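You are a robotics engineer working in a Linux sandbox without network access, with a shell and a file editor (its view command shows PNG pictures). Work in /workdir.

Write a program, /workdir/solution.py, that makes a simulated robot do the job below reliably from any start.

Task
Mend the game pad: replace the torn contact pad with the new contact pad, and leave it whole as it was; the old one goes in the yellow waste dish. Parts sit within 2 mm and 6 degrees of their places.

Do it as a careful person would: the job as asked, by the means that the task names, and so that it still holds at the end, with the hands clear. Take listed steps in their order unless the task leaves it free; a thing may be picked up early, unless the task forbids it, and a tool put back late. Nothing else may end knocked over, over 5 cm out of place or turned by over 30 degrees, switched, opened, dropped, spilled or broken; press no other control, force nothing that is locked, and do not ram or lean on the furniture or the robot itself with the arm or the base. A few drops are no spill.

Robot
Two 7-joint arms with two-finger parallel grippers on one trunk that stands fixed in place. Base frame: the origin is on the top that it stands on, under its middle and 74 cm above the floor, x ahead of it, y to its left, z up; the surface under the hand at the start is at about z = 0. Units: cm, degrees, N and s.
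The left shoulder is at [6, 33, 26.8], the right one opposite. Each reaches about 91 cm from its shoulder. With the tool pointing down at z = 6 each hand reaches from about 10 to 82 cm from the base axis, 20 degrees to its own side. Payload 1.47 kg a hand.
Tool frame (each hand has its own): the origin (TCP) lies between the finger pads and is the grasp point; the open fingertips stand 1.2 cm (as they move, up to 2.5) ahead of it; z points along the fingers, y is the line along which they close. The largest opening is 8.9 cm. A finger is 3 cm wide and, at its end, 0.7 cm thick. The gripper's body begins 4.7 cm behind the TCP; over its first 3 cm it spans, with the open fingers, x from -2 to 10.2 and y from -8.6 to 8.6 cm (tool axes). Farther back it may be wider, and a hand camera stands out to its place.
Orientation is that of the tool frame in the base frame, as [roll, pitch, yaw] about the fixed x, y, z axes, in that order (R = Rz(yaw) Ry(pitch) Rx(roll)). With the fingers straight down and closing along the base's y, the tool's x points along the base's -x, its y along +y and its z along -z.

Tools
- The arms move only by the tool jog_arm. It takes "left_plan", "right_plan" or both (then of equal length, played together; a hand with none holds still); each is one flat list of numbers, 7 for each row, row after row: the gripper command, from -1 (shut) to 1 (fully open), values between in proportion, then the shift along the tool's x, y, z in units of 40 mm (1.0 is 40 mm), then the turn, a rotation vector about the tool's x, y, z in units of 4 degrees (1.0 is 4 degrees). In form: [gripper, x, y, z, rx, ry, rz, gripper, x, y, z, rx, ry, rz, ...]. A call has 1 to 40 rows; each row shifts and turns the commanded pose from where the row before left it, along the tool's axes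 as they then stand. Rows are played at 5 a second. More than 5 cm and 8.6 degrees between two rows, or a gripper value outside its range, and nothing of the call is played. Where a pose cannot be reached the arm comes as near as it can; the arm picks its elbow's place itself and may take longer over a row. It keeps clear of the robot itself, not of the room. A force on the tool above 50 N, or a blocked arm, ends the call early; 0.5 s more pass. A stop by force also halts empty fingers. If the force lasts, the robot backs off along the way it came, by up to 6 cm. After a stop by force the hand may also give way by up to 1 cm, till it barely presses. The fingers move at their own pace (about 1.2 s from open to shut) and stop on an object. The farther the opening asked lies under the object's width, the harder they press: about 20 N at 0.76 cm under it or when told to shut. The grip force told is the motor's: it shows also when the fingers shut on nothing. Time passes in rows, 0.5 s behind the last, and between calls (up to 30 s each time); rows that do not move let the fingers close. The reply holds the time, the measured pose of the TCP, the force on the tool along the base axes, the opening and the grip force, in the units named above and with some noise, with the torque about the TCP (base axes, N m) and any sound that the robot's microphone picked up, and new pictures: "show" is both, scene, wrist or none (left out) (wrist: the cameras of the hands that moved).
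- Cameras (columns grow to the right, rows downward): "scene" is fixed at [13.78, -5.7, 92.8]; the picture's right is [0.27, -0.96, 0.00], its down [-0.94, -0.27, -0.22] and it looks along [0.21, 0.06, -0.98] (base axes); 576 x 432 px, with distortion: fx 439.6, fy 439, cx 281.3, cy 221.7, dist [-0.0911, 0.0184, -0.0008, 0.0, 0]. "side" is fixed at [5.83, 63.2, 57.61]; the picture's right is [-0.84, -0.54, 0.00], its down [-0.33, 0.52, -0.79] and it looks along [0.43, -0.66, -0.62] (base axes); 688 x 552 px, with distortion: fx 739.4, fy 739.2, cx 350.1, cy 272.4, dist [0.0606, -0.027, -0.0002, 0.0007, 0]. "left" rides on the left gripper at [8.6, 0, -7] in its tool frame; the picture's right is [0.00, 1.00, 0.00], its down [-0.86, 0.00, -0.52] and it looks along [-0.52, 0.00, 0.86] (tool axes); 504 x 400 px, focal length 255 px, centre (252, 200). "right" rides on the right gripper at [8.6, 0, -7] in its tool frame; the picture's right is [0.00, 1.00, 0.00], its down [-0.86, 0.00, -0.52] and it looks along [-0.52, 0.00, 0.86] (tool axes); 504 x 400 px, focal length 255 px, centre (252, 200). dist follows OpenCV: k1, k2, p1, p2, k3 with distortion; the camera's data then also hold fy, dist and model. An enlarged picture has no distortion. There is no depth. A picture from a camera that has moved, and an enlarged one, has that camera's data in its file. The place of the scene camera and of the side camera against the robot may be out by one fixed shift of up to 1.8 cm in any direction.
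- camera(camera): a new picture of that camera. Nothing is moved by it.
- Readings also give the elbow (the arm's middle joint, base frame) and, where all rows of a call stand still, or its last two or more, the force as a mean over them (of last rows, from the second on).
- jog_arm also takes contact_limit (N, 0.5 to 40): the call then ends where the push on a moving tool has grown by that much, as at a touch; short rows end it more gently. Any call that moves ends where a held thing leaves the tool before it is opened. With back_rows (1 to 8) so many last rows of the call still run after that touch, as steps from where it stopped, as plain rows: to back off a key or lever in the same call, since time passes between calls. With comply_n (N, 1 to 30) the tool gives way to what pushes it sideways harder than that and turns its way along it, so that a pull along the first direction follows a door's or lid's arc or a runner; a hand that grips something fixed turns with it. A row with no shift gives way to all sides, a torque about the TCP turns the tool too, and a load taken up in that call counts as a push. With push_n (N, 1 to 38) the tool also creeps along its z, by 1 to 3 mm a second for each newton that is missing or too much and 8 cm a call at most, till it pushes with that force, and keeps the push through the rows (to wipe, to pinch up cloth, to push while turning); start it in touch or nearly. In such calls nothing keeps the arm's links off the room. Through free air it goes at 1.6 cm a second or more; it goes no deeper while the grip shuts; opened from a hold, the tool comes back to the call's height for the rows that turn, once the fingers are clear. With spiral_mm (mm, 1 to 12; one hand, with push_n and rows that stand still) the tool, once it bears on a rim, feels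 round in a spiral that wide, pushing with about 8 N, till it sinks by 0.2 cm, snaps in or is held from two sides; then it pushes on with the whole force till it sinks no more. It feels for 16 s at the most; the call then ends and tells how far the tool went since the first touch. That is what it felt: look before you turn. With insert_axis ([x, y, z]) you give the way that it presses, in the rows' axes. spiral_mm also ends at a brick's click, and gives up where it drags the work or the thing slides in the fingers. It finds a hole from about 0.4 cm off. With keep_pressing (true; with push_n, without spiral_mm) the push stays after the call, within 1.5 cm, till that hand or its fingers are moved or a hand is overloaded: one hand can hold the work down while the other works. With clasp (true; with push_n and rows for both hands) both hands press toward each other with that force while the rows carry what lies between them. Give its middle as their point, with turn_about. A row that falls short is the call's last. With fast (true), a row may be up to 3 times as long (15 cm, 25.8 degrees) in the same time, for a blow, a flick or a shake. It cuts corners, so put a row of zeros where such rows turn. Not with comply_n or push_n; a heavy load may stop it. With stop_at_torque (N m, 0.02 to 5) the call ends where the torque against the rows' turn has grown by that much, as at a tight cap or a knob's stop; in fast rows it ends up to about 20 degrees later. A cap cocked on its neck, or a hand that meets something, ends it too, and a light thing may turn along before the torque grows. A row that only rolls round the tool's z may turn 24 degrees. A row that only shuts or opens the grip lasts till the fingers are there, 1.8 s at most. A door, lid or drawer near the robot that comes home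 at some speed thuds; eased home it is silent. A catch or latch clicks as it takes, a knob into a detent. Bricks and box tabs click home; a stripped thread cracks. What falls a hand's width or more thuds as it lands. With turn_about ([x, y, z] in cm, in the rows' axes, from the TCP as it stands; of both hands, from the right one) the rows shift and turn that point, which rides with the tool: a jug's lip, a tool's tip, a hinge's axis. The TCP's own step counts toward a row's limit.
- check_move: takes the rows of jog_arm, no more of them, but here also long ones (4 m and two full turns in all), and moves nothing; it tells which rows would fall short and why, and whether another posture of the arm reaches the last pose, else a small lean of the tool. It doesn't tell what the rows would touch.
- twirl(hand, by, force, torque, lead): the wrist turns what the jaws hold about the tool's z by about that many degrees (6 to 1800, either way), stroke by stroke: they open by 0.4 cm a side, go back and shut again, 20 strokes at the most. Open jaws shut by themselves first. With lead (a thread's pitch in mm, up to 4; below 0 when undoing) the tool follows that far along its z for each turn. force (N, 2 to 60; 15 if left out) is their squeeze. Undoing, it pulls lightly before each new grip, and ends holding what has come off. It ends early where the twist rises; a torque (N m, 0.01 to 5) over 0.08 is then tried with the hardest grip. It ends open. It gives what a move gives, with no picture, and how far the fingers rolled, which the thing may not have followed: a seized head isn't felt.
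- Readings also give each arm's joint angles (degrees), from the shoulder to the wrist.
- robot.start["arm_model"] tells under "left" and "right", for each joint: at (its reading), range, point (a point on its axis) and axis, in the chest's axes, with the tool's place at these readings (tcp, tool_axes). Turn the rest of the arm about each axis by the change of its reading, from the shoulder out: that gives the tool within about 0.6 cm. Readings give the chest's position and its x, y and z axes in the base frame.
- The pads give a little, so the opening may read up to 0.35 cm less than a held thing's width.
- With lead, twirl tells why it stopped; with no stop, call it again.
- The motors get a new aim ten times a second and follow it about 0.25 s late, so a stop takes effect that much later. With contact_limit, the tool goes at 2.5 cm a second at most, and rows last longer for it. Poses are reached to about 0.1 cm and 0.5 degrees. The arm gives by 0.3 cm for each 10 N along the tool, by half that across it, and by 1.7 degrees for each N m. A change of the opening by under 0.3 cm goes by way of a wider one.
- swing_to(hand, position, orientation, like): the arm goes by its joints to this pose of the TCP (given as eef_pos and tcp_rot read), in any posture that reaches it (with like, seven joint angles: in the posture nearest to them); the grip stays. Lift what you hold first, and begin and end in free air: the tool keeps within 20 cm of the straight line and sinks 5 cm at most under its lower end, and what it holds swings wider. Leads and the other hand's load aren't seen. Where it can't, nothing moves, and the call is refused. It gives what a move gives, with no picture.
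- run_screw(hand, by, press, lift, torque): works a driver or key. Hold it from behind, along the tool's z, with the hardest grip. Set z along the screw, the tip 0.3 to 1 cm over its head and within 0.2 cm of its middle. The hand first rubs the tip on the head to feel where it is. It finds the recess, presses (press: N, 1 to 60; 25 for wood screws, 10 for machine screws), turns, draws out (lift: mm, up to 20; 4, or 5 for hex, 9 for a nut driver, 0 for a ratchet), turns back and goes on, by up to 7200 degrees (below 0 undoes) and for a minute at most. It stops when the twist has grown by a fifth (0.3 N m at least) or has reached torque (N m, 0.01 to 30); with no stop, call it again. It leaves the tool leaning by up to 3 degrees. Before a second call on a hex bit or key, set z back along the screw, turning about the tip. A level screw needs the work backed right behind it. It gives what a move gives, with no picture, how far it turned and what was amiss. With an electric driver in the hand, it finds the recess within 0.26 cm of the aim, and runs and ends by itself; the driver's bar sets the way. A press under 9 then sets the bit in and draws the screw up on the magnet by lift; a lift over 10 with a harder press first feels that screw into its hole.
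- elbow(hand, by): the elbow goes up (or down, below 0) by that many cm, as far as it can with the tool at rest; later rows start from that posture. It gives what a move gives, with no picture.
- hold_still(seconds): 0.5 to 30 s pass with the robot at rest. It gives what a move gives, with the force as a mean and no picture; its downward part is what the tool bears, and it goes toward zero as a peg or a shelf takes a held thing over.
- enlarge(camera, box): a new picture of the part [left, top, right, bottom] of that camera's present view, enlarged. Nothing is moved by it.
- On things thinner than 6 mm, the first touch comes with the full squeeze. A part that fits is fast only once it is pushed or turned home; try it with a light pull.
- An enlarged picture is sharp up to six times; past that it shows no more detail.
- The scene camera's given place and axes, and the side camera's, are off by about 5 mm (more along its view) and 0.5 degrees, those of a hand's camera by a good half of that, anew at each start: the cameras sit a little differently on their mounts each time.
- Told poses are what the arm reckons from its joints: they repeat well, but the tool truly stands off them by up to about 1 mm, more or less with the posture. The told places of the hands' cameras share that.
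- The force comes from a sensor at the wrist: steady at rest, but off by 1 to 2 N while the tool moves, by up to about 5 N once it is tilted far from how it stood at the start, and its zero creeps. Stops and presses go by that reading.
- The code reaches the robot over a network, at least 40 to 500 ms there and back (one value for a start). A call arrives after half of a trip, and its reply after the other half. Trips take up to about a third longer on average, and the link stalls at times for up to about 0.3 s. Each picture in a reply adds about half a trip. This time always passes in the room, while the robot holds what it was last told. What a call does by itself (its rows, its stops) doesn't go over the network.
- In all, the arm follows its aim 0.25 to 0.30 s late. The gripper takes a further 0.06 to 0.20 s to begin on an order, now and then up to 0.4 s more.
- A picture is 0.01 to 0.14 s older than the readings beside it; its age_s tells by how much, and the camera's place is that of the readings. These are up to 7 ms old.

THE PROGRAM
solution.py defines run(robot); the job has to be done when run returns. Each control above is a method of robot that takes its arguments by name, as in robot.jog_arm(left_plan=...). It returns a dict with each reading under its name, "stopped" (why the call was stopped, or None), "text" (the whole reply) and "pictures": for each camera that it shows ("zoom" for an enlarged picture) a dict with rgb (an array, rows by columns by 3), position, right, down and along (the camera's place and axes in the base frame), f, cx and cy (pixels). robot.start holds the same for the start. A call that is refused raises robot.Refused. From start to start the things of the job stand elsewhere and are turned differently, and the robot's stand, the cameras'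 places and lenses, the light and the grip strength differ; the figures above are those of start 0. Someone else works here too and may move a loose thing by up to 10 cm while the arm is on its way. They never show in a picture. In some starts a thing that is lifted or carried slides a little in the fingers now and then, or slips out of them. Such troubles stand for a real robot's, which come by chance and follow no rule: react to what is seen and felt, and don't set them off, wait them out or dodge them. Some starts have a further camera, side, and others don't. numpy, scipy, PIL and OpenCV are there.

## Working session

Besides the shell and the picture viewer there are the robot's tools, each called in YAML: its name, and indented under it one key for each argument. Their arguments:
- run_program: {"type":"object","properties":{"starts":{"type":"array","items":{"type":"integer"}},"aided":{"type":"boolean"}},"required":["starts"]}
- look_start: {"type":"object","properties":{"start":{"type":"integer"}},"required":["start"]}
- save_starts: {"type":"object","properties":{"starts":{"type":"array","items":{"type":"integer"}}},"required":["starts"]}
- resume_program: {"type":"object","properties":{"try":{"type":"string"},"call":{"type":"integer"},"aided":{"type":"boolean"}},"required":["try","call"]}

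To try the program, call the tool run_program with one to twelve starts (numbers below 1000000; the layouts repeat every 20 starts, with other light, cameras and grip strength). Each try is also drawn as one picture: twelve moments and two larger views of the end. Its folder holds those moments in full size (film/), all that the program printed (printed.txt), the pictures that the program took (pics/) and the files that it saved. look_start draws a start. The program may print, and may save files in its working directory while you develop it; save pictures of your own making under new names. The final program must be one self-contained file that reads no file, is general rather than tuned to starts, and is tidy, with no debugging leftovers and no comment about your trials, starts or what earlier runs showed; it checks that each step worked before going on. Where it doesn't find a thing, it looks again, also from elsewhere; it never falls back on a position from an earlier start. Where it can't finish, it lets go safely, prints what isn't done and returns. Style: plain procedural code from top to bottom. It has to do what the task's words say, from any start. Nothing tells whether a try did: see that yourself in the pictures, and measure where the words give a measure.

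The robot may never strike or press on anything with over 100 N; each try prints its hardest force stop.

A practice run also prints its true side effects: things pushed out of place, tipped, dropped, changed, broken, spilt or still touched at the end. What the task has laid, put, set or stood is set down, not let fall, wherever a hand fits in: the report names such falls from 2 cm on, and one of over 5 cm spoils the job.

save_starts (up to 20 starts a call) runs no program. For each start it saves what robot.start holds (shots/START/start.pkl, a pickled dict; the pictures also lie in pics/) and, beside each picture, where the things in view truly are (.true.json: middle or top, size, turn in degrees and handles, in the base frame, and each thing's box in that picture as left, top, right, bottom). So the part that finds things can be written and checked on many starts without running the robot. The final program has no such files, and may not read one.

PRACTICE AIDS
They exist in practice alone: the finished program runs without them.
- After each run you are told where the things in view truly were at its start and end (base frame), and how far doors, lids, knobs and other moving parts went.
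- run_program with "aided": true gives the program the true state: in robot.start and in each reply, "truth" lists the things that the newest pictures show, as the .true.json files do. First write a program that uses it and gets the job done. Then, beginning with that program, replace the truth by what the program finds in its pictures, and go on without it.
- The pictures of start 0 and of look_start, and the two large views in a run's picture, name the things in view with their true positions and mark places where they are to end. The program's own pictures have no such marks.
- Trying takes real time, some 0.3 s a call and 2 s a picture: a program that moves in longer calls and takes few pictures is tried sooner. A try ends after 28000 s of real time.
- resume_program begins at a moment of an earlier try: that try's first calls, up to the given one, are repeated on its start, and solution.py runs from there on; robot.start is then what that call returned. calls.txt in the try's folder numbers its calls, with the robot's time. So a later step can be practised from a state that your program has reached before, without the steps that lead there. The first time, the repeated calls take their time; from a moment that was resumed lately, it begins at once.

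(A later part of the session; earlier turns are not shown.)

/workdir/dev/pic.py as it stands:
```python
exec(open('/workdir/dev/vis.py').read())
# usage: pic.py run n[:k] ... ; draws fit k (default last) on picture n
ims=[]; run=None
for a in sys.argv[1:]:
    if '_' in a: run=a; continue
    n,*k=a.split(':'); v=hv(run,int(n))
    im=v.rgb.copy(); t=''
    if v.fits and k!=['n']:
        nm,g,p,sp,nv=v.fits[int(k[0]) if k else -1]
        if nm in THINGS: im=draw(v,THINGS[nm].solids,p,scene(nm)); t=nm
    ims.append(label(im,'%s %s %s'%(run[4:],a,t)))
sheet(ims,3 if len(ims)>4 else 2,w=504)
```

View /workdir/pics/m.png

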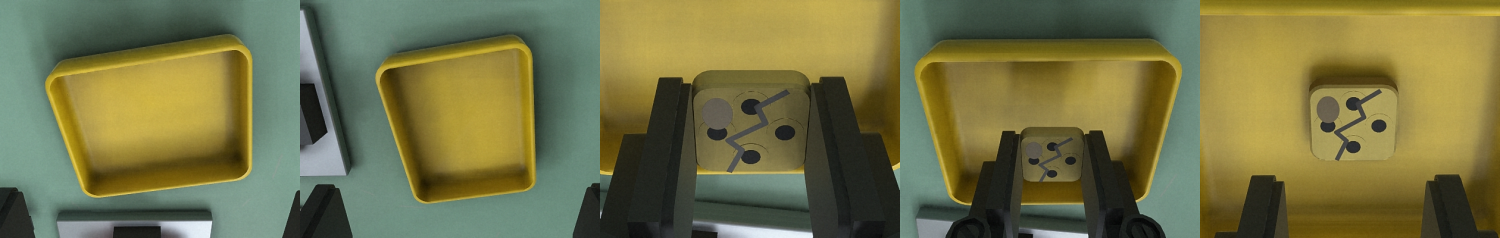

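run_program:
  starts: [76,3088,100,101,102,103,104,105,106,107,108,109]
  aided: true

```text
start 76: the program ran to its end; ended at 438 s after 431 calls; force stops 0; side effects: none; picture: runs/042_start76/film.png
truly, at the start (base frame, cm): new contact pad middle [22.6, 3.9, 0.3], turned -156.0 degrees; game pad front shell middle [35.2, 6.0, 2.9], turned -90.0 degrees; shoulder key middle [39.1, 9.8, 3.1], turned -90.0 degrees; shoulder key middle [39.1, 2.2, 3.1], turned -90.0 degrees; game pad rear shell middle [35.2, 6.0, 3.7], turned -90.0 degrees; yellow waste dish top [43.2, -18.0, 0.4], turned 45.0 degrees; waste dish middle [43.2, -18.0, 1.2], turned 45.0 degrees; parts mat middle [37.2, 29.5, 0.6], turned -90.0 degrees; game pad leaflet middle [63.6, 6.0, 13.3], turned -90.0 degrees
truly, at the end (base frame, cm): new contact pad middle [37.0, 10.4, 2.5], turned -90.0 degrees; game pad front shell middle [35.2, 6.0, 2.9], turned -90.0 degrees; shoulder key middle [39.1, 9.8, 3.1], turned -90.0 degrees; shoulder key middle [39.1, 2.2, 3.1], turned -90.0 degrees; game pad rear shell middle [35.2, 6.0, 3.7], turned -90.0 degrees; torn contact pad middle [43.1, -18.1, 0.7], turned -136.0 degrees; yellow waste dish top [43.2, -18.0, 0.4], turned 45.0 degrees; game pad leaflet middle [63.6, 6.0, 13.3], turned -90.0 degrees; parts mat middle [37.2, 29.5, 0.6], turned -90.0 degrees; waste dish middle [43.2, -18.0, 1.2], turned 45.0 degrees
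The new contact pad is in, the game pad is closed and the torn pad lies in the dish.

start 3088: the program ran to its end; ended at 517 s after 440 calls; force stops 0; side effects: none; picture: runs/042_start3088/film.png
truly, at the start (base frame, cm): new contact pad middle [34.5, -4.9, 0.3], turned 127.0 degrees; game pad front shell middle [30.2, 11.0, 2.9], turned -90.0 degrees; shoulder key middle [34.1, 14.8, 3.1], turned -90.0 degrees; shoulder key middle [34.1, 7.2, 3.1], turned -90.0 degrees; game pad rear shell middle [30.2, 11.0, 3.7], turned -90.0 degrees; yellow waste dish top [26.7, -18.0, 0.4], turned -90.0 degrees; game pad leaflet middle [58.6, 11.0, 13.3], turned -90.0 degrees; parts mat middle [32.2, 34.5, 0.6], turned -90.0 degrees; waste dish middle [26.7, -18.0, 1.2], turned -90.0 degrees
truly, at the end (base frame, cm): new contact pad middle [32.0, 15.4, 2.5], turned 180.0 degrees; game pad front shell middle [30.2, 11.0, 2.9], turned -90.0 degrees; shoulder key middle [34.1, 14.8, 3.1], turned -90.0 degrees; shoulder key middle [34.1, 7.2, 3.1], turned -90.0 degrees; game pad rear shell middle [30.2, 11.0, 3.7], turned -90.0 degrees; torn contact pad middle [26.8, -18.2, 0.7], turned -90.0 degrees; yellow waste dish top [26.7, -18.1, 0.4], turned -90.0 degrees; game pad leaflet middle [58.6, 11.0, 13.3], turned -90.0 degrees; parts mat middle [32.2, 34.5, 0.6], turned -90.0 degrees; waste dish middle [26.7, -18.1, 1.2], turned -90.0 degrees
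left motor: it slipped out of the fingers; trying again
The new contact pad is in, the game pad is closed and the torn pad lies in the dish.

start 100: the program ran to its end; ended at 472 s after 429 calls; force stops 0; side effects: none; picture: runs/042_start100/film.png
truly, at the start (base frame, cm): new contact pad middle [50.4, -9.7, 0.3], turned -86.0 degrees; game pad front shell middle [35.2, 6.0, 2.9], turned -90.0 degrees; shoulder key middle [39.1, 9.8, 3.1], turned -90.0 degrees; shoulder key middle [39.1, 2.2, 3.1], turned -90.0 degrees; game pad rear shell middle [35.2, 6.0, 3.7], turned -90.0 degrees; yellow waste dish top [30.5, -11.3, 0.4], turned 22.0 degrees; parts mat middle [37.2, 29.5, 0.6], turned -90.0 degrees; waste dish middle [30.5, -11.3, 1.2], turned 22.0 degrees; game pad leaflet middle [63.6, 6.0, 13.3], turned -90.0 degrees
truly, at the end (base frame, cm): new contact pad middle [37.0, 10.4, 2.5], turned 0.0 degrees; game pad front shell middle [35.2, 6.0, 2.9], turned -90.0 degrees; shoulder key middle [39.1, 9.8, 3.1], turned -90.0 degrees; shoulder key middle [39.1, 2.2, 3.1], turned -90.0 degrees; game pad rear shell middle [35.2, 6.0, 3.7], turned -90.0 degrees; torn contact pad middle [30.5, -11.5, 0.7], turned -158.0 degrees; yellow waste dish top [30.5, -11.3, 0.4], turned 22.0 degrees; waste dish middle [30.5, -11.3, 1.2], turned 22.0 degrees; game pad leaflet middle [63.6, 6.0, 13.3], turned -90.0 degrees; parts mat middle [37.2, 29.5, 0.6], turned -90.0 degrees
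The new contact pad is in, the game pad is closed and the torn pad lies in the dish.

start 101: the program ran to its end; ended at 498 s after 435 calls; force stops 0; side effects: none; picture: runs/042_start101/film.png
truly, at the start (base frame, cm): new contact pad middle [38.7, -6.0, 0.3], turned 156.0 degrees; game pad front shell middle [25.2, 6.0, 2.9], turned -90.0 degrees; shoulder key middle [29.1, 9.8, 3.1], turned -90.0 degrees; shoulder key middle [29.1, 2.2, 3.1], turned -90.0 degrees; game pad rear shell middle [25.2, 6.0, 3.7], turned -90.0 degrees; yellow waste dish top [22.9, -12.7, 0.4], turned -26.0 degrees; game pad leaflet middle [53.6, 6.0, 13.3], turned -90.0 degrees; parts mat middle [27.2, 29.5, 0.6], turned -90.0 degrees; waste dish middle [22.9, -12.7, 1.2], turned -26.0 degrees
truly, at the end (base frame, cm): new contact pad middle [27.0, 10.4, 2.5], turned -180.0 degrees; game pad front shell middle [25.2, 6.0, 2.9], turned -90.0 degrees; shoulder key middle [29.1, 9.8, 3.1], turned -90.0 degrees; shoulder key middle [29.1, 2.2, 3.1], turned -90.0 degrees; game pad rear shell middle [25.2, 6.0, 3.7], turned -90.0 degrees; torn contact pad middle [22.9, -12.9, 0.7], turned -116.0 degrees; yellow waste dish top [22.9, -12.7, 0.4], turned -26.0 degrees; waste dish middle [22.9, -12.7, 1.2], turned -26.0 degrees; game pad leaflet middle [53.6, 6.0, 13.3], turned -90.0 degrees; parts mat middle [27.2, 29.5, 0.6], turned -90.0 degrees
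The new contact pad is in, the game pad is closed and the torn pad lies in the dish.

start 102: the program ran to its end; ended at 626 s after 437 calls; force stops 0; side effects: none; picture: runs/042_start102/film.png
truly, at the start (base frame, cm): new contact pad middle [38.5, 0.3, 0.3], turned 86.0 degrees; game pad front shell middle [25.2, 6.0, 2.9], turned -90.0 degrees; shoulder key middle [29.1, 9.8, 3.1], turned -90.0 degrees; shoulder key middle [29.1, 2.2, 3.1], turned -90.0 degrees; game pad rear shell middle [25.2, 6.0, 3.7], turned -90.0 degrees; yellow waste dish top [23.0, -10.9, 0.4], turned -161.0 degrees; game pad leaflet middle [53.6, 6.0, 13.3], turned -90.0 degrees; parts mat middle [27.2, 29.5, 0.6], turned -90.0 degrees; waste dish middle [23.0, -10.9, 1.2], turned -161.0 degrees
truly, at the end (base frame, cm): new contact pad middle [26.9, 10.4, 2.5], turned 90.0 degrees; game pad front shell middle [25.2, 6.0, 2.9], turned -90.0 degrees; shoulder key middle [29.1, 9.8, 3.1], turned -90.0 degrees; shoulder key middle [29.1, 2.2, 3.1], turned -90.0 degrees; game pad rear shell middle [25.2, 6.0, 3.7], turned -90.0 degrees; torn contact pad middle [22.9, -11.0, 0.7], turned -161.0 degrees; yellow waste dish top [23.0, -10.9, 0.4], turned -161.0 degrees; waste dish middle [23.0, -10.9, 1.2], turned -161.0 degrees; game pad leaflet middle [53.6, 6.0, 13.3], turned -90.0 degrees; parts mat middle [27.2, 29.5, 0.6], turned -90.0 degrees
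The new contact pad is in, the game pad is closed and the torn pad lies in the dish.

start 103: the program ran to its end; ended at 484 s after 422 calls; force stops 0; side effects: none; picture: runs/042_start103/film.png
truly, at the start (base frame, cm): new contact pad middle [16.3, -5.3, 0.3], turned -12.0 degrees; game pad front shell middle [35.1, 11.0, 2.9], turned -90.0 degrees; shoulder key middle [39.1, 14.8, 3.1], turned -90.0 degrees; shoulder key middle [39.1, 7.2, 3.1], turned -90.0 degrees; game pad rear shell middle [35.1, 11.0, 3.7], turned -90.0 degrees; yellow waste dish top [31.4, -6.4, 0.4], turned -170.0 degrees; waste dish middle [31.4, -6.4, 1.2], turned -170.0 degrees; game pad leaflet middle [63.6, 11.0, 13.3], turned -90.0 degrees; parts mat middle [37.2, 34.5, 0.6], turned -90.0 degrees
truly, at the end (base frame, cm): new contact pad middle [36.9, 15.4, 2.5], turned 0.0 degrees; game pad front shell middle [35.1, 11.0, 2.9], turned -90.0 degrees; shoulder key middle [39.1, 14.8, 3.1], turned -90.0 degrees; shoulder key middle [39.1, 7.2, 3.1], turned -90.0 degrees; game pad rear shell middle [35.1, 11.0, 3.7], turned -90.0 degrees; torn contact pad middle [31.3, -6.5, 0.7], turned -80.0 degrees; yellow waste dish top [31.4, -6.4, 0.4], turned -170.0 degrees; waste dish middle [31.4, -6.4, 1.2], turned -170.0 degrees; game pad leaflet middle [63.6, 11.0, 13.3], turned -90.0 degrees; parts mat middle [37.2, 34.5, 0.6], turned -90.0 degrees
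The new contact pad is in, the game pad is closed and the torn pad lies in the dish.

start 104: the program ran to its end; ended at 471 s after 450 calls; force stops 0; side effects: none; picture: runs/042_start104/film.png
truly, at the start (base frame, cm): new contact pad middle [38.5, -4.4, 0.3], turned -9.0 degrees; game pad front shell middle [25.1, 11.0, 2.9], turned -90.0 degrees; shoulder key middle [29.1, 14.8, 3.1], turned -90.0 degrees; shoulder key middle [29.1, 7.2, 3.1], turned -90.0 degrees; game pad rear shell middle [25.1, 11.0, 3.7], turned -90.0 degrees; yellow waste dish top [23.0, -6.1, 0.4], turned -2.0 degrees; game pad leaflet middle [53.6, 11.0, 13.3], turned -90.0 degrees; waste dish middle [23.0, -6.1, 1.2], turned -2.0 degrees; parts mat middle [27.2, 34.5, 0.6], turned -90.0 degrees
truly, at the end (base frame, cm): new contact pad middle [27.0, 15.4, 2.5], turned 1.0 degrees; game pad front shell middle [25.1, 11.0, 2.9], turned -90.0 degrees; shoulder key middle [29.1, 14.8, 3.1], turned -90.0 degrees; shoulder key middle [29.1, 7.2, 3.1], turned -90.0 degrees; game pad rear shell middle [25.1, 11.0, 3.7], turned -90.0 degrees; torn contact pad middle [23.2, -6.2, 0.7], turned -92.0 degrees; yellow waste dish top [23.0, -6.1, 0.4], turned -2.0 degrees; waste dish middle [23.0, -6.1, 1.2], turned -2.0 degrees; game pad leaflet middle [53.6, 11.0, 13.3], turned -90.0 degrees; parts mat middle [27.2, 34.5, 0.6], turned -90.0 degrees
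The new contact pad is in, the game pad is closed and the torn pad lies in the dish.

start 105: the program ran to its end; ended at 506 s after 449 calls; force stops 0; side effects: none; picture: runs/042_start105/film.png
truly, at the start (base frame, cm): new contact pad middle [34.4, -3.0, 0.3], turned 31.0 degrees; game pad front shell middle [25.2, 11.0, 2.9], turned -90.0 degrees; shoulder key middle [29.1, 14.8, 3.1], turned -90.0 degrees; shoulder key middle [29.1, 7.2, 3.1], turned -90.0 degrees; game pad rear shell middle [25.2, 11.0, 3.7], turned -90.0 degrees; yellow waste dish top [27.8, -13.9, 0.4], turned 139.0 degrees; game pad leaflet middle [53.6, 11.0, 13.3], turned -90.0 degrees; waste dish middle [27.8, -13.9, 1.2], turned 139.0 degrees; parts mat middle [27.2, 34.5, 0.6], turned -90.0 degrees
truly, at the end (base frame, cm): new contact pad middle [27.0, 15.4, 2.5], turned 90.0 degrees; game pad front shell middle [25.2, 11.0, 2.9], turned -90.0 degrees; shoulder key middle [29.1, 14.8, 3.1], turned -90.0 degrees; shoulder key middle [29.1, 7.2, 3.1], turned -90.0 degrees; game pad rear shell middle [25.2, 11.0, 3.7], turned -90.0 degrees; torn contact pad middle [27.8, -14.1, 0.7], turned -131.0 degrees; yellow waste dish top [27.8, -13.9, 0.4], turned 139.0 degrees; game pad leaflet middle [53.6, 11.0, 13.3], turned -90.0 degrees; parts mat middle [27.2, 34.5, 0.6], turned -90.0 degrees; waste dish middle [27.8, -13.9, 1.2], turned 139.0 degrees
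The new contact pad is in, the game pad is closed and the torn pad lies in the dish.

start 106: the program ran to its end; ended at 514 s after 426 calls; force stops 0; side effects: none; picture: runs/042_start106/film.png
truly, at the start (base frame, cm): new contact pad middle [45.7, -14.5, 0.3], turned -103.0 degrees; game pad front shell middle [35.2, 6.0, 2.9], turned -90.0 degrees; shoulder key middle [39.1, 9.8, 3.1], turned -90.0 degrees; shoulder key middle [39.1, 2.2, 3.1], turned -90.0 degrees; game pad rear shell middle [35.2, 6.0, 3.7], turned -90.0 degrees; yellow waste dish top [34.8, -13.6, 0.4], turned 83.0 degrees; parts mat middle [37.2, 29.5, 0.6], turned -90.0 degrees; game pad leaflet middle [63.6, 6.0, 13.3], turned -90.0 degrees; waste dish middle [34.8, -13.6, 1.2], turned 83.0 degrees
truly, at the end (base frame, cm): new contact pad middle [37.0, 10.4, 2.5], turned -90.0 degrees; game pad front shell middle [35.2, 6.0, 2.9], turned -90.0 degrees; shoulder key middle [39.1, 9.8, 3.1], turned -90.0 degrees; shoulder key middle [39.1, 2.2, 3.1], turned -90.0 degrees; game pad rear shell middle [35.2, 6.0, 3.7], turned -90.0 degrees; torn contact pad middle [34.9, -13.8, 0.7], turned -97.0 degrees; yellow waste dish top [34.8, -13.6, 0.4], turned 83.0 degrees; waste dish middle [34.8, -13.6, 1.2], turned 83.0 degrees; game pad leaflet middle [63.6, 6.0, 13.3], turned -90.0 degrees; parts mat middle [37.2, 29.5, 0.6], turned -90.0 degrees
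The new contact pad is in, the game pad is closed and the torn pad lies in the dish.

start 107: the program ran to its end; ended at 589 s after 465 calls; force stops 0; side effects: none; picture: runs/042_start107/film.png
truly, at the start (base frame, cm): new contact pad middle [44.5, -16.2, 0.3], turned 135.0 degrees; game pad front shell middle [30.2, 1.0, 2.9], turned -90.0 degrees; shoulder key middle [34.1, 4.8, 3.1], turned -90.0 degrees; shoulder key middle [34.1, -2.8, 3.1], turned -90.0 degrees; game pad rear shell middle [30.2, 1.0, 3.7], turned -90.0 degrees; yellow waste dish top [26.7, -15.8, 0.4], turned -149.0 degrees; waste dish middle [26.7, -15.8, 1.2], turned -149.0 degrees; game pad leaflet middle [58.6, 1.0, 13.3], turned -90.0 degrees; parts mat middle [32.2, 24.5, 0.6], turned -90.0 degrees
truly, at the end (base frame, cm): new contact pad middle [32.0, 5.4, 2.5], turned -180.0 degrees; game pad front shell middle [30.2, 1.0, 2.9], turned -90.0 degrees; shoulder key middle [34.1, 4.8, 3.1], turned -90.0 degrees; shoulder key middle [34.1, -2.8, 3.1], turned -90.0 degrees; game pad rear shell middle [30.2, 1.0, 3.7], turned -90.0 degrees; torn contact pad middle [26.6, -16.0, 0.7], turned -149.0 degrees; yellow waste dish top [26.7, -15.8, 0.4], turned -149.0 degrees; waste dish middle [26.7, -15.8, 1.2], turned -149.0 degrees; game pad leaflet middle [58.6, 1.0, 13.3], turned -90.0 degrees; parts mat middle [32.2, 24.5, 0.6], turned -90.0 degrees
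The new contact pad is in, the game pad is closed and the torn pad lies in the dish.

start 108: the program ran to its end; ended at 432 s after 427 calls; force stops 0; side effects: none; picture: runs/042_start108/film.png
truly, at the start (base frame, cm): new contact pad middle [34.5, -4.9, 0.3], turned 127.0 degrees; game pad front shell middle [30.2, 11.0, 2.9], turned -90.0 degrees; shoulder key middle [34.1, 14.8, 3.1], turned -90.0 degrees; shoulder key middle [34.1, 7.2, 3.1], turned -90.0 degrees; game pad rear shell middle [30.2, 11.0, 3.7], turned -90.0 degrees; yellow waste dish top [26.7, -18.0, 0.4], turned -90.0 degrees; game pad leaflet middle [58.6, 11.0, 13.3], turned -90.0 degrees; waste dish middle [26.7, -18.0, 1.2], turned -90.0 degrees; parts mat middle [32.2, 34.5, 0.6], turned -90.0 degrees
truly, at the end (base frame, cm): new contact pad middle [32.0, 15.4, 2.5], turned 179.0 degrees; game pad front shell middle [30.2, 11.0, 2.9], turned -90.0 degrees; shoulder key middle [34.1, 14.8, 3.1], turned -90.0 degrees; shoulder key middle [34.1, 7.2, 3.1], turned -90.0 degrees; game pad rear shell middle [30.2, 11.0, 3.7], turned -90.0 degrees; torn contact pad middle [26.6, -18.1, 0.7], turned -90.0 degrees; yellow waste dish top [26.7, -18.0, 0.4], turned -90.0 degrees; game pad leaflet middle [58.6, 11.0, 13.3], turned -90.0 degrees; parts mat middle [32.2, 34.5, 0.6], turned -90.0 degrees; waste dish middle [26.7, -18.0, 1.2], turned -90.0 degrees
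The new contact pad is in, the game pad is closed and the torn pad lies in the dish.

start 109: the program ran to its end; ended at 568 s after 464 calls; force stops 0; side effects: none; picture: runs/042_start109/film.png
truly, at the start (base frame, cm): new contact pad middle [26.8, -17.3, 0.3], turned 91.0 degrees; game pad front shell middle [30.2, 6.0, 2.9], turned -90.0 degrees; shoulder key middle [34.1, 9.8, 3.1], turned -90.0 degrees; shoulder key middle [34.1, 2.2, 3.1], turned -90.0 degrees; game pad rear shell middle [30.2, 6.0, 3.7], turned -90.0 degrees; yellow waste dish top [39.7, -16.1, 0.4], turned -61.0 degrees; game pad leaflet middle [58.6, 6.0, 13.3], turned -90.0 degrees; waste dish middle [39.7, -16.1, 1.2], turned -61.0 degrees; parts mat middle [32.2, 29.5, 0.6], turned -90.0 degrees
truly, at the end (base frame, cm): new contact pad middle [32.0, 10.4, 2.5], turned 90.0 degrees; arrow key rubber middle [32.0, 1.6, 2.5], turned -90.0 degrees; game pad board middle [32.0, 6.0, 3.1], turned -90.0 degrees; game pad front shell middle [30.2, 6.0, 2.9], turned -90.0 degrees; inner frame middle [32.0, 6.0, 3.4], turned -90.0 degrees; rumble motor middle [28.8, 11.3, 3.0], turned -89.0 degrees; shoulder key middle [34.1, 9.8, 3.1], turned -90.0 degrees; shoulder key middle [34.2, 2.2, 3.1], turned -91.0 degrees; pouch cell middle [32.0, 6.0, 4.0], turned -90.0 degrees; game pad rear shell middle [30.2, 6.0, 3.7], turned -90.0 degrees; torn contact pad middle [39.6, -16.3, 0.7], turned -151.0 degrees; yellow waste dish top [39.7, -16.1, 0.4], turned -61.0 degrees; game pad leaflet middle [58.6, 6.0, 13.3], turned -90.0 degrees; waste dish middle [39.7, -16.1, 1.2], turned -61.0 degrees; parts mat middle [32.2, 29.5, 0.6], turned -90.0 degrees
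board: it slipped out of the fingers; trying again
The new contact pad is in, the game pad is closed and the torn pad lies in the dish.
```

```bash
cd /workdir && python dev/sum.py 042 | cut -c1-420
```

```text
042_start76 OK | low v088 right key share 0.31  | right key: 1.34 .41 .43 .40 .03S  | END t=438 cpu=25
042_start100 OK | low v057 torn pad share 0.13  | low v098 cell share 0.13  | rear shell: .80 .76 .01S  | END t=472 cpu=23
042_start101 OK | cell: .05 +-.03 .09 +.08 -.03 +-.04S  | rear shell: .80 .79 .03S  | END t=498 cpu=24
042_start102 OK | cell: -.01 +-.03 .03 +-.02 .00S  | END t=626 cpu=24
042_start103 OK | END t=484 cpu=24
042_start104 OK | slid right motor seat v079 0.54 max 0.91 at 0.10 | slid right motor seat v080 0.51 max 0.90 at 0.10 | SEARCH right motor t=323 j3=0 | END t=471 cpu=31
042_start105 OK | slid cell seat v099 0.64 max 0.90 at 0.30 | slid cell seat v100 0.64 max 0.94 at 0.30 | SEARCH cell t=442 j3=10 | END t=506 cpu=26
042_start106 OK | low v057 torn pad share 0.43  | low v063 new pad share 0.26  | right motor: -.02S ~P ~S  | rear shell: .81 .81 .02S  | END t=514 cpu=23
042_start107 OK | low v034 left motor share 0.48  | low v047 board share 0.24  | SEARCH board t=230 j3=13 | low v101 cell share 0.11  | slid rear shell seat v107 0.29 max 0.35 at 0.75 | slid rear shell seat v108 0.32 max 0.38 at 0.35 | SEARCH rear shell t=547 j3=2 | END t=589 cpu=39
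042_start108 OK | board: .36 .51 -.01 +-.01  | END t=432 cpu=23
042_start109 OK | slid rear shell aside v015 0.26 max 0.36 at 0.45 | SEARCH rear shell t=84 j3=-17 | board: it slipped out of the fingers; trying again | SEARCH board t=339 j3=-19 | END t=568 cpu=36
042_start3088 OK | low v004 closed share 0.44  | left motor: it slipped out of the fingers; trying again | SEARCH left motor t=378 j3=-5 | END t=517 cpu=28
```

```bash
cd /workdir && grep -h "closed share" runs/042_start3088/log.txt | cut -c1-150; for f in runs/042*/log.txt; do grep -c "closed share" $f; done | tr '\n' ' '; echo; grep -B3 -A3 "v057 torn pad share 0.13" runs/042_start100/log.txt | cut -c1-150;  grep -B3 -A8 "v098 cell share 0.13" runs/042_start100/log.txt | cut -c1-150; python dev/pic.py 042_start100 56 57 97 98
```

```text
fit v004 closed share 0.44 (31.89 10.38 -0.00 y-0.9 t0.0) [-0.00 0.75 0.00 | 0.0 0.0 -0.9]  LOW
fit v004 closed share 0.81 (31.88 10.94 -0.00 y-0.1 t0.0) [-0.02 0.56 0.00 | 0.0 0.0 0.8] [0.08 0.14 -0.47 | -0.2 0.1 0.2] 
fit v004 closed share 0.81 (31.88 10.94 -0.00 y-0.1 t0.0) [0.00 -0.00 0.00 | 0.0 0.0 -0.0] [0.08 0.14 -0.47 | -0.2 0.1 0.2] 
3 3 3 3 3 3 3 3 3 3 3 3 
    grip c0 w2.8 l0 r0 h0
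    move t=246 touch 4 ok off -0.01 0.05 0.03 F [0.1, -0.1, 0.1] o 3.21  
    fit v056 torn pad share 0.63 (36.95 10.45 2.20 y0.2 t0.0) [-0.03 0.02 0.00 | 0.0 0.0 0.0]  
    fit v057 torn pad share 0.13 (36.91 10.40 2.17 y0.2 t0.2) [-0.01 0.00 0.00 | 0.0 0.0 0.1]  LOW
    -> False o=2.80 g=27 F=[0.0, -1.1, 0.0] tool (36.97 10.43 4.98 y90.1 t0.2)
  put_in_dish t=248 j3=-3
    carry (30.45 -11.38 0.40 y-67.4 t0.0) t=248 j3=-3
    grip c0 w3.2 l0 r0 h0
    move t=426 touch 4 ok off 0.06 0.01 -0.00 F [-0.5, 0.1, -0.1] o 4.61  
    fit v097 cell share 0.99 (48.02 6.01 -0.00 y1.1 t0.0) [-0.01 0.02 0.00 | 0.0 0.0 0.2]  
    fit v098 cell share 0.13 (48.06 5.95 -0.02 y1.1 t0.2) [0.02 -0.00 -0.00 | 0.0 -0.0 -0.2]  LOW
    -> True o=3.21 g=28 F=[-0.5, -0.2, 0.0] tool (48.08 6.01 2.70 y91.2 t0.1)
  carry (36.96 5.99 3.60 y0.2 t0.0) t=429 j3=9
    kept_in_hand t=431 j3=15
      like v099 0.88 max 0.88 at 0.00
      -> True
    -> True
  insert t=433 j3=15
    move t=436 touch 3 STOP off 0.01 -0.03 0.41 F [-0.3, 0.0, 0.2] o 3.21 HEARD: SNAP 
```

View /workdir/pics/m.png

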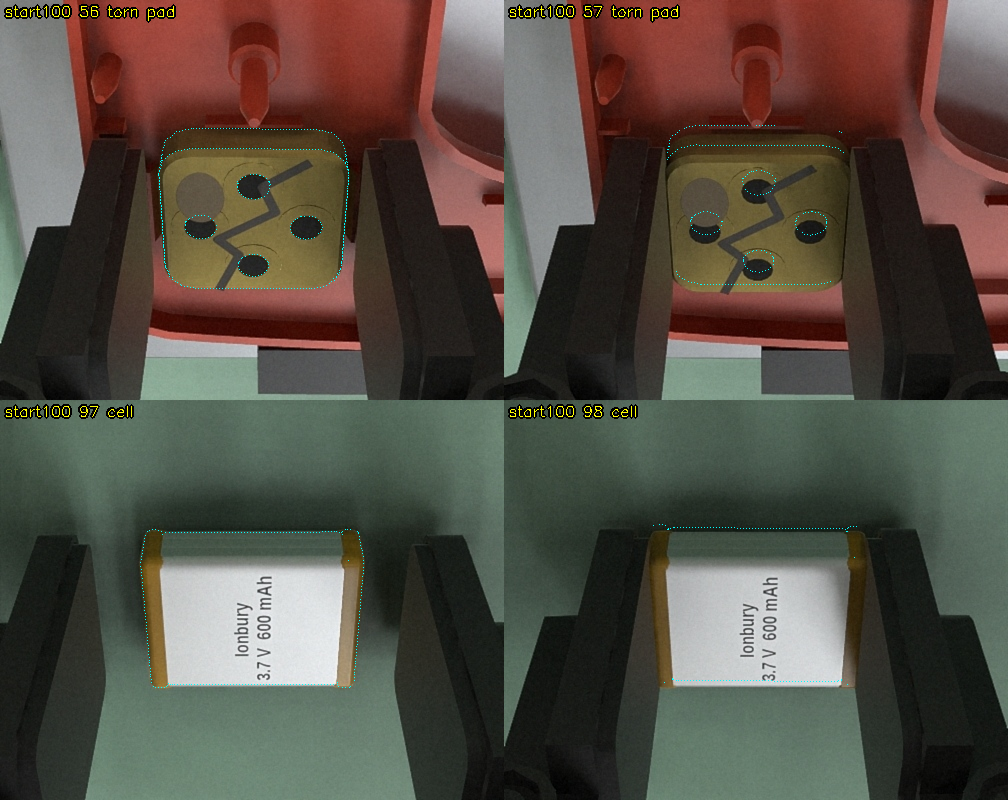

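run_program:
  starts: [123,125,127,128,129,143,145,147,148,149,124,116]
  aided: true

```text
start 123: the program ran to its end; ended at 790 s after 678 calls; force stops 0; side effects: none; picture: runs/043_start123/film.png
truly, at the start (base frame, cm): new contact pad middle [16.3, -5.3, 0.3], turned -12.0 degrees; game pad front shell middle [35.2, 11.0, 2.9], turned -90.0 degrees; shoulder key middle [39.1, 14.8, 3.1], turned -90.0 degrees; shoulder key middle [39.1, 7.2, 3.1], turned -90.0 degrees; game pad rear shell middle [35.2, 11.0, 3.7], turned -90.0 degrees; yellow waste dish top [31.4, -6.4, 0.4], turned -170.0 degrees; parts mat middle [37.2, 34.5, 0.6], turned -90.0 degrees; game pad leaflet middle [63.6, 11.0, 13.3], turned -90.0 degrees; waste dish middle [31.4, -6.4, 1.2], turned -170.0 degrees
truly, at the end (base frame, cm): new contact pad middle [37.0, 15.4, 2.5], turned 0.0 degrees; game pad front shell middle [35.2, 11.0, 2.9], turned -90.0 degrees; shoulder key middle [39.1, 14.8, 3.1], turned -90.0 degrees; shoulder key middle [39.1, 7.2, 3.1], turned -90.0 degrees; game pad rear shell middle [35.2, 11.0, 3.7], turned -90.0 degrees; torn contact pad middle [31.3, -6.6, 0.7], turned -80.0 degrees; yellow waste dish top [31.4, -6.4, 0.4], turned -170.0 degrees; waste dish middle [31.4, -6.4, 1.2], turned -170.0 degrees; game pad leaflet middle [63.6, 11.0, 13.3], turned -90.0 degrees; parts mat middle [37.2, 34.5, 0.6], turned -90.0 degrees
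new pad: it slipped out of the fingers; trying again
new pad: it is not between the fingers; trying again
new pad: the fingers do not hold it; trying again
new pad: the fingers met something; trying again
new pad: it slipped out of the fingers; trying again
The new contact pad is in, the game pad is closed and the torn pad lies in the dish.

start 125: the program ran to its end; ended at 565 s after 436 calls; force stops 0; side effects: none; picture: runs/043_start125/film.png
truly, at the start (base frame, cm): new contact pad middle [34.4, -3.0, 0.3], turned 31.0 degrees; game pad front shell middle [25.2, 11.0, 2.9], turned -90.0 degrees; shoulder key middle [29.1, 14.8, 3.1], turned -90.0 degrees; shoulder key middle [29.1, 7.2, 3.1], turned -90.0 degrees; game pad rear shell middle [25.2, 11.0, 3.7], turned -90.0 degrees; yellow waste dish top [27.8, -13.9, 0.4], turned 139.0 degrees; game pad leaflet middle [53.6, 11.0, 13.3], turned -90.0 degrees; parts mat middle [27.2, 34.5, 0.6], turned -90.0 degrees; waste dish middle [27.8, -13.9, 1.2], turned 139.0 degrees
truly, at the end (base frame, cm): new contact pad middle [27.0, 15.4, 2.5], turned 90.0 degrees; game pad front shell middle [25.2, 11.0, 2.9], turned -90.0 degrees; shoulder key middle [29.1, 14.8, 3.1], turned -90.0 degrees; shoulder key middle [29.1, 7.2, 3.1], turned -90.0 degrees; game pad rear shell middle [25.2, 11.0, 3.7], turned -90.0 degrees; torn contact pad middle [27.8, -14.0, 0.7], turned -131.0 degrees; yellow waste dish top [27.8, -13.9, 0.4], turned 139.0 degrees; game pad leaflet middle [53.6, 11.0, 13.3], turned -90.0 degrees; parts mat middle [27.2, 34.5, 0.6], turned -90.0 degrees; waste dish middle [27.8, -13.9, 1.2], turned 139.0 degrees
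The new contact pad is in, the game pad is closed and the torn pad lies in the dish.

start 127: the program ran to its end; ended at 432 s after 426 calls; force stops 0; side effects: none; picture: runs/043_start127/film.png
truly, at the start (base frame, cm): new contact pad middle [44.5, -16.1, 0.3], turned 135.0 degrees; game pad front shell middle [30.2, 1.0, 2.9], turned -90.0 degrees; shoulder key middle [34.1, 4.8, 3.1], turned -90.0 degrees; shoulder key middle [34.2, -2.8, 3.1], turned -90.0 degrees; game pad rear shell middle [30.2, 1.0, 3.7], turned -90.0 degrees; yellow waste dish top [26.7, -15.8, 0.4], turned -149.0 degrees; game pad leaflet middle [58.6, 1.0, 13.3], turned -90.0 degrees; parts mat middle [32.2, 24.5, 0.6], turned -90.0 degrees; waste dish middle [26.7, -15.8, 1.2], turned -149.0 degrees
truly, at the end (base frame, cm): new contact pad middle [31.9, 5.4, 2.5], turned -180.0 degrees; game pad front shell middle [30.2, 1.0, 2.9], turned -90.0 degrees; shoulder key middle [34.1, 4.8, 3.1], turned -90.0 degrees; shoulder key middle [34.2, -2.8, 3.1], turned -90.0 degrees; game pad rear shell middle [30.2, 1.0, 3.7], turned -90.0 degrees; torn contact pad middle [26.6, -16.0, 0.7], turned -149.0 degrees; yellow waste dish top [26.7, -15.8, 0.4], turned -149.0 degrees; waste dish middle [26.7, -15.8, 1.2], turned -149.0 degrees; game pad leaflet middle [58.6, 1.0, 13.3], turned -90.0 degrees; parts mat middle [32.2, 24.5, 0.6], turned -90.0 degrees
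The new contact pad is in, the game pad is closed and the torn pad lies in the dish.

start 128: the program ran to its end; ended at 615 s after 484 calls; force stops 0; side effects: none; picture: runs/043_start128/film.png
truly, at the start (base frame, cm): new contact pad middle [34.5, -4.9, 0.3], turned 127.0 degrees; game pad front shell middle [30.2, 11.0, 2.9], turned -90.0 degrees; shoulder key middle [34.1, 14.8, 3.1], turned -90.0 degrees; shoulder key middle [34.1, 7.2, 3.1], turned -90.0 degrees; game pad rear shell middle [30.2, 11.0, 3.7], turned -90.0 degrees; yellow waste dish top [26.7, -18.0, 0.4], turned -90.0 degrees; waste dish middle [26.7, -18.0, 1.2], turned -90.0 degrees; game pad leaflet middle [58.6, 11.0, 13.3], turned -90.0 degrees; parts mat middle [32.2, 34.5, 0.6], turned -90.0 degrees
truly, at the end (base frame, cm): new contact pad middle [32.0, 15.4, 2.5], turned 180.0 degrees; game pad front shell middle [30.2, 11.0, 2.9], turned -90.0 degrees; shoulder key middle [34.1, 14.8, 3.1], turned -90.0 degrees; shoulder key middle [34.1, 7.2, 3.1], turned -90.0 degrees; game pad rear shell middle [30.2, 11.0, 3.7], turned -90.0 degrees; torn contact pad middle [26.8, -18.1, 0.7], turned -90.0 degrees; yellow waste dish top [26.7, -18.0, 0.4], turned -90.0 degrees; game pad leaflet middle [58.6, 11.0, 13.3], turned -90.0 degrees; parts mat middle [32.2, 34.5, 0.6], turned -90.0 degrees; waste dish middle [26.7, -18.0, 1.2], turned -90.0 degrees
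left key: it is not between the fingers; trying again
The new contact pad is in, the game pad is closed and the torn pad lies in the dish.

start 129: the program ran to its end; ended at 442 s after 421 calls; force stops 0; side effects: none; picture: runs/043_start129/film.png
truly, at the start (base frame, cm): new contact pad middle [26.8, -17.3, 0.3], turned 91.0 degrees; game pad front shell middle [30.2, 6.0, 2.9], turned -90.0 degrees; shoulder key middle [34.1, 9.8, 3.1], turned -90.0 degrees; shoulder key middle [34.1, 2.2, 3.1], turned -90.0 degrees; game pad rear shell middle [30.2, 6.0, 3.7], turned -90.0 degrees; yellow waste dish top [39.7, -16.1, 0.4], turned -61.0 degrees; game pad leaflet middle [58.6, 6.0, 13.3], turned -90.0 degrees; parts mat middle [32.2, 29.5, 0.6], turned -90.0 degrees; waste dish middle [39.7, -16.1, 1.2], turned -61.0 degrees
truly, at the end (base frame, cm): game pad front shell middle [30.2, 6.0, 2.9], turned -90.0 degrees; shoulder key middle [34.1, 9.8, 3.1], turned -90.0 degrees; shoulder key middle [34.1, 2.2, 3.1], turned -90.0 degrees; game pad rear shell middle [30.2, 6.0, 3.7], turned -90.0 degrees; torn contact pad middle [39.6, -16.2, 0.7], turned -151.0 degrees; yellow waste dish top [39.7, -16.1, 0.4], turned -61.0 degrees; game pad leaflet middle [58.6, 6.0, 13.3], turned -90.0 degrees; waste dish middle [39.7, -16.1, 1.2], turned -61.0 degrees; parts mat middle [32.2, 29.5, 0.6], turned -90.0 degrees
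The new contact pad is in, the game pad is closed and the torn pad lies in the dish.

start 143: the program ran to its end; ended at 484 s after 421 calls; force stops 0; side effects: none; picture: runs/043_start143/film.png
truly, at the start (base frame, cm): new contact pad middle [16.3, -5.3, 0.3], turned -12.0 degrees; game pad front shell middle [35.1, 11.0, 2.9], turned -90.0 degrees; shoulder key middle [39.1, 14.8, 3.1], turned -90.0 degrees; shoulder key middle [39.1, 7.2, 3.1], turned -90.0 degrees; game pad rear shell middle [35.1, 11.0, 3.7], turned -90.0 degrees; yellow waste dish top [31.4, -6.4, 0.4], turned -170.0 degrees; waste dish middle [31.4, -6.4, 1.2], turned -170.0 degrees; parts mat middle [37.2, 34.5, 0.6], turned -90.0 degrees; game pad leaflet middle [63.6, 11.0, 13.3], turned -90.0 degrees
truly, at the end (base frame, cm): new contact pad middle [36.9, 15.4, 2.5], turned 0.0 degrees; game pad front shell middle [35.1, 11.0, 2.9], turned -90.0 degrees; shoulder key middle [39.1, 14.8, 3.1], turned -90.0 degrees; shoulder key middle [39.1, 7.2, 3.1], turned -90.0 degrees; game pad rear shell middle [35.1, 11.0, 3.7], turned -90.0 degrees; torn contact pad middle [31.5, -6.5, 0.7], turned -80.0 degrees; yellow waste dish top [31.4, -6.4, 0.4], turned -170.0 degrees; waste dish middle [31.4, -6.4, 1.2], turned -170.0 degrees; game pad leaflet middle [63.6, 11.0, 13.3], turned -90.0 degrees; parts mat middle [37.2, 34.5, 0.6], turned -90.0 degrees
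The new contact pad is in, the game pad is closed and the torn pad lies in the dish.

start 145: the program ran to its end; ended at 437 s after 427 calls; force stops 0; side effects: none; picture: runs/043_start145/film.png
truly, at the start (base frame, cm): new contact pad middle [34.4, -3.0, 0.3], turned 31.0 degrees; game pad front shell middle [25.1, 11.0, 2.9], turned -90.0 degrees; shoulder key middle [29.1, 14.8, 3.1], turned -90.0 degrees; shoulder key middle [29.1, 7.2, 3.1], turned -90.0 degrees; game pad rear shell middle [25.1, 11.0, 3.7], turned -90.0 degrees; yellow waste dish top [27.8, -13.9, 0.4], turned 139.0 degrees; game pad leaflet middle [53.6, 11.0, 13.3], turned -90.0 degrees; parts mat middle [27.2, 34.5, 0.6], turned -90.0 degrees; waste dish middle [27.8, -13.9, 1.2], turned 139.0 degrees
truly, at the end (base frame, cm): new contact pad middle [26.9, 15.5, 2.5], turned 90.0 degrees; game pad front shell middle [25.1, 11.0, 2.9], turned -90.0 degrees; shoulder key middle [29.1, 14.8, 3.1], turned -90.0 degrees; shoulder key middle [29.1, 7.2, 3.1], turned -90.0 degrees; game pad rear shell middle [25.1, 11.0, 3.7], turned -90.0 degrees; yellow waste dish top [27.8, -13.9, 0.4], turned 139.0 degrees; game pad leaflet middle [53.6, 11.0, 13.3], turned -90.0 degrees; parts mat middle [27.2, 34.5, 0.6], turned -90.0 degrees; waste dish middle [27.8, -13.9, 1.2], turned 139.0 degrees
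The new contact pad is in, the game pad is closed and the torn pad lies in the dish.

start 147: the program ran to its end; ended at 525 s after 471 calls; force stops 0; side effects: none; picture: runs/043_start147/film.png
truly, at the start (base frame, cm): new contact pad middle [44.5, -16.2, 0.3], turned 135.0 degrees; game pad front shell middle [30.2, 1.0, 2.9], turned -90.0 degrees; shoulder key middle [34.1, 4.8, 3.1], turned -90.0 degrees; shoulder key middle [34.1, -2.8, 3.1], turned -90.0 degrees; game pad rear shell middle [30.2, 1.0, 3.7], turned -90.0 degrees; yellow waste dish top [26.7, -15.8, 0.4], turned -149.0 degrees; game pad leaflet middle [58.6, 1.0, 13.3], turned -90.0 degrees; parts mat middle [32.2, 24.5, 0.6], turned -90.0 degrees; waste dish middle [26.7, -15.8, 1.2], turned -149.0 degrees
truly, at the end (base frame, cm): new contact pad middle [32.0, 5.4, 2.5], turned -180.0 degrees; game pad front shell middle [30.2, 1.0, 2.9], turned -90.0 degrees; shoulder key middle [34.1, 4.8, 3.1], turned -90.0 degrees; shoulder key middle [34.1, -2.8, 3.1], turned -90.0 degrees; game pad rear shell middle [30.2, 1.0, 3.7], turned -90.0 degrees; torn contact pad middle [26.7, -16.0, 0.7], turned -148.0 degrees; yellow waste dish top [26.7, -15.8, 0.4], turned -149.0 degrees; waste dish middle [26.7, -15.8, 1.2], turned -149.0 degrees; game pad leaflet middle [58.6, 1.0, 13.3], turned -90.0 degrees; parts mat middle [32.2, 24.5, 0.6], turned -90.0 degrees
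The new contact pad is in, the game pad is closed and the torn pad lies in the dish.

start 148: the program ran to its end; ended at 438 s after 420 calls; force stops 0; side effects: none; picture: runs/043_start148/film.png
truly, at the start (base frame, cm): new contact pad middle [34.5, -4.9, 0.3], turned 127.0 degrees; game pad front shell middle [30.2, 11.0, 2.9], turned -90.0 degrees; shoulder key middle [34.1, 14.8, 3.1], turned -90.0 degrees; shoulder key middle [34.1, 7.2, 3.1], turned -90.0 degrees; game pad rear shell middle [30.2, 11.0, 3.7], turned -90.0 degrees; yellow waste dish top [26.7, -18.0, 0.4], turned -90.0 degrees; game pad leaflet middle [58.6, 11.0, 13.3], turned -90.0 degrees; waste dish middle [26.7, -18.0, 1.2], turned -90.0 degrees; parts mat middle [32.2, 34.5, 0.6], turned -90.0 degrees
truly, at the end (base frame, cm): new contact pad middle [32.0, 15.4, 2.5], turned -180.0 degrees; game pad front shell middle [30.2, 11.0, 2.9], turned -90.0 degrees; shoulder key middle [34.1, 14.8, 3.1], turned -90.0 degrees; shoulder key middle [34.1, 7.2, 3.1], turned -90.0 degrees; game pad rear shell middle [30.2, 11.0, 3.7], turned -90.0 degrees; torn contact pad middle [26.7, -18.2, 0.7], turned -90.0 degrees; yellow waste dish top [26.7, -18.0, 0.4], turned -90.0 degrees; game pad leaflet middle [58.6, 11.0, 13.3], turned -90.0 degrees; parts mat middle [32.2, 34.5, 0.6], turned -90.0 degrees; waste dish middle [26.7, -18.0, 1.2], turned -90.0 degrees
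The new contact pad is in, the game pad is closed and the torn pad lies in the dish.

start 149: the program ran to its end; ended at 486 s after 453 calls; force stops 0; side effects: none; picture: runs/043_start149/film.png
truly, at the start (base frame, cm): new contact pad middle [26.8, -17.3, 0.3], turned 91.0 degrees; game pad front shell middle [30.2, 6.0, 2.9], turned -90.0 degrees; shoulder key middle [34.1, 9.8, 3.1], turned -90.0 degrees; shoulder key middle [34.1, 2.2, 3.1], turned -90.0 degrees; game pad rear shell middle [30.2, 6.0, 3.7], turned -90.0 degrees; yellow waste dish top [39.7, -16.1, 0.4], turned -61.0 degrees; waste dish middle [39.7, -16.1, 1.2], turned -61.0 degrees; parts mat middle [32.2, 29.5, 0.6], turned -90.0 degrees; game pad leaflet middle [58.6, 6.0, 13.3], turned -90.0 degrees
truly, at the end (base frame, cm): new contact pad middle [32.0, 10.4, 2.5], turned 90.0 degrees; game pad front shell middle [30.2, 6.0, 2.9], turned -90.0 degrees; shoulder key middle [34.1, 9.8, 3.1], turned -90.0 degrees; shoulder key middle [34.1, 2.2, 3.1], turned -90.0 degrees; game pad rear shell middle [30.2, 6.0, 3.7], turned -90.0 degrees; torn contact pad middle [39.7, -16.2, 0.7], turned -151.0 degrees; yellow waste dish top [39.7, -16.1, 0.4], turned -61.0 degrees; game pad leaflet middle [58.6, 6.0, 13.3], turned -90.0 degrees; waste dish middle [39.7, -16.1, 1.2], turned -61.0 degrees; parts mat middle [32.2, 29.5, 0.6], turned -90.0 degrees
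The new contact pad is in, the game pad is closed and the torn pad lies in the dish.

start 124: the program ran to its end; ended at 474 s after 424 calls; force stops 0; side effects: none; picture: runs/043_start124/film.png
truly, at the start (base frame, cm): new contact pad middle [38.5, -4.4, 0.3], turned -9.0 degrees; game pad front shell middle [25.2, 11.0, 2.9], turned -90.0 degrees; shoulder key middle [29.1, 14.8, 3.1], turned -90.0 degrees; shoulder key middle [29.1, 7.2, 3.1], turned -90.0 degrees; game pad rear shell middle [25.2, 11.0, 3.7], turned -90.0 degrees; yellow waste dish top [23.0, -6.1, 0.4], turned -2.0 degrees; parts mat middle [27.2, 34.5, 0.6], turned -90.0 degrees; game pad leaflet middle [53.6, 11.0, 13.3], turned -90.0 degrees; waste dish middle [23.0, -6.1, 1.2], turned -2.0 degrees
truly, at the end (base frame, cm): new contact pad middle [27.0, 15.4, 2.5], turned 0.0 degrees; game pad front shell middle [25.2, 11.0, 2.9], turned -90.0 degrees; shoulder key middle [29.1, 14.8, 3.1], turned -90.0 degrees; shoulder key middle [29.1, 7.2, 3.1], turned -90.0 degrees; game pad rear shell middle [25.2, 11.0, 3.7], turned -90.0 degrees; torn contact pad middle [23.1, -6.3, 0.7], turned -92.0 degrees; yellow waste dish top [23.0, -6.1, 0.4], turned -2.0 degrees; waste dish middle [23.0, -6.1, 1.2], turned -2.0 degrees; game pad leaflet middle [53.6, 11.0, 13.3], turned -90.0 degrees; parts mat middle [27.2, 34.5, 0.6], turned -90.0 degrees
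The new contact pad is in, the game pad is closed and the torn pad lies in the dish.

start 116: the program ran to its end; ended at 572 s after 436 calls; force stops 0; side effects: none; picture: runs/043_start116/film.png
truly, at the start (base frame, cm): new contact pad middle [22.6, 3.9, 0.3], turned -156.0 degrees; game pad front shell middle [35.2, 6.0, 2.9], turned -90.0 degrees; shoulder key middle [39.1, 9.8, 3.1], turned -90.0 degrees; shoulder key middle [39.1, 2.2, 3.1], turned -90.0 degrees; game pad rear shell middle [35.2, 6.0, 3.7], turned -90.0 degrees; yellow waste dish top [43.2, -18.0, 0.4], turned 45.0 degrees; waste dish middle [43.2, -18.0, 1.2], turned 45.0 degrees; parts mat middle [37.2, 29.5, 0.6], turned -90.0 degrees; game pad leaflet middle [63.6, 6.0, 13.3], turned -90.0 degrees
truly, at the end (base frame, cm): new contact pad middle [36.9, 10.4, 2.5], turned -90.0 degrees; game pad front shell middle [35.2, 6.0, 2.9], turned -90.0 degrees; shoulder key middle [39.1, 9.8, 3.1], turned -90.0 degrees; shoulder key middle [39.1, 2.2, 3.1], turned -90.0 degrees; game pad rear shell middle [35.2, 6.0, 3.7], turned -90.0 degrees; torn contact pad middle [43.2, -18.2, 0.7], turned -135.0 degrees; yellow waste dish top [43.2, -18.0, 0.4], turned 45.0 degrees; game pad leaflet middle [63.6, 6.0, 13.3], turned -90.0 degrees; parts mat middle [37.2, 29.5, 0.6], turned -90.0 degrees; waste dish middle [43.2, -18.0, 1.2], turned 45.0 degrees
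The new contact pad is in, the game pad is closed and the torn pad lies in the dish.
```

```bash
cd /workdir && python dev/sum.py 043 | sed 's/ | low [^|]*//g; s/; trying again//g' | cut -c1-420
```

```text
043_start116 OK| rear shell: .43 .47 .01S  | END t=571 cpu=24
043_start123 OK | new pad: it slipped out of the fingers | SEARCH new pad t=263 j3=0 | new pad: it is not between the fingers | SEARCH new pad t=290 j3=15 | new pad: the fingers do not hold it | SEARCH new pad t=323 j3=-2 | new pad: the fingers met something | SEARCH new pad t=348 j3=22 | new pad: it slipped out of the fingers | SEARCH new pad t=380 j3=13 | slid new pad seat v085 0.80 max 0.80 at 0.00 | SEARCH new pa
043_start124 OK| END t=474 cpu=25
043_start125 OK | left key: .36 .41 .10 +.00S  | rear shell: .77 .79 .01S  | END t=564 cpu=25
043_start127 OK | END t=432 cpu=25
043_start128 OK | slid board seat v069 0.48 max 0.85 at 0.10 | slid board seat v070 0.49 max 0.87 at 0.10 | SEARCH board t=341 j3=-27| left key: it is not between the fingers | SEARCH left key t=501 j3=19 | rear shell: .76 -.02S  | END t=615 cpu=37
043_start129 OK | END t=442 cpu=25
043_start143 OK | END t=484 cpu=25
043_start145 OK | END t=437 cpu=25
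043_start147 OK| slid board seat v071 0.17 max 0.79 at 0.20 | slid board seat v072 0.19 max 0.80 at 0.20 | SEARCH board t=317 j3=-18 | END t=525 cpu=35
043_start148 OK| low v057 torn pad share 0.36 | low v098 cell share 0.04  | END t=438 cpu=23
043_start149 OK| right motor: .07 +.05 .07 +.04 .07 +.04 .38 .02S  | left motor: .01 +.01 .01 +.01 -.01S  | cell: .07 +-.03 .09 +-.02S  | rear shell: .82 -.01S  | END t=486 cpu=25
```

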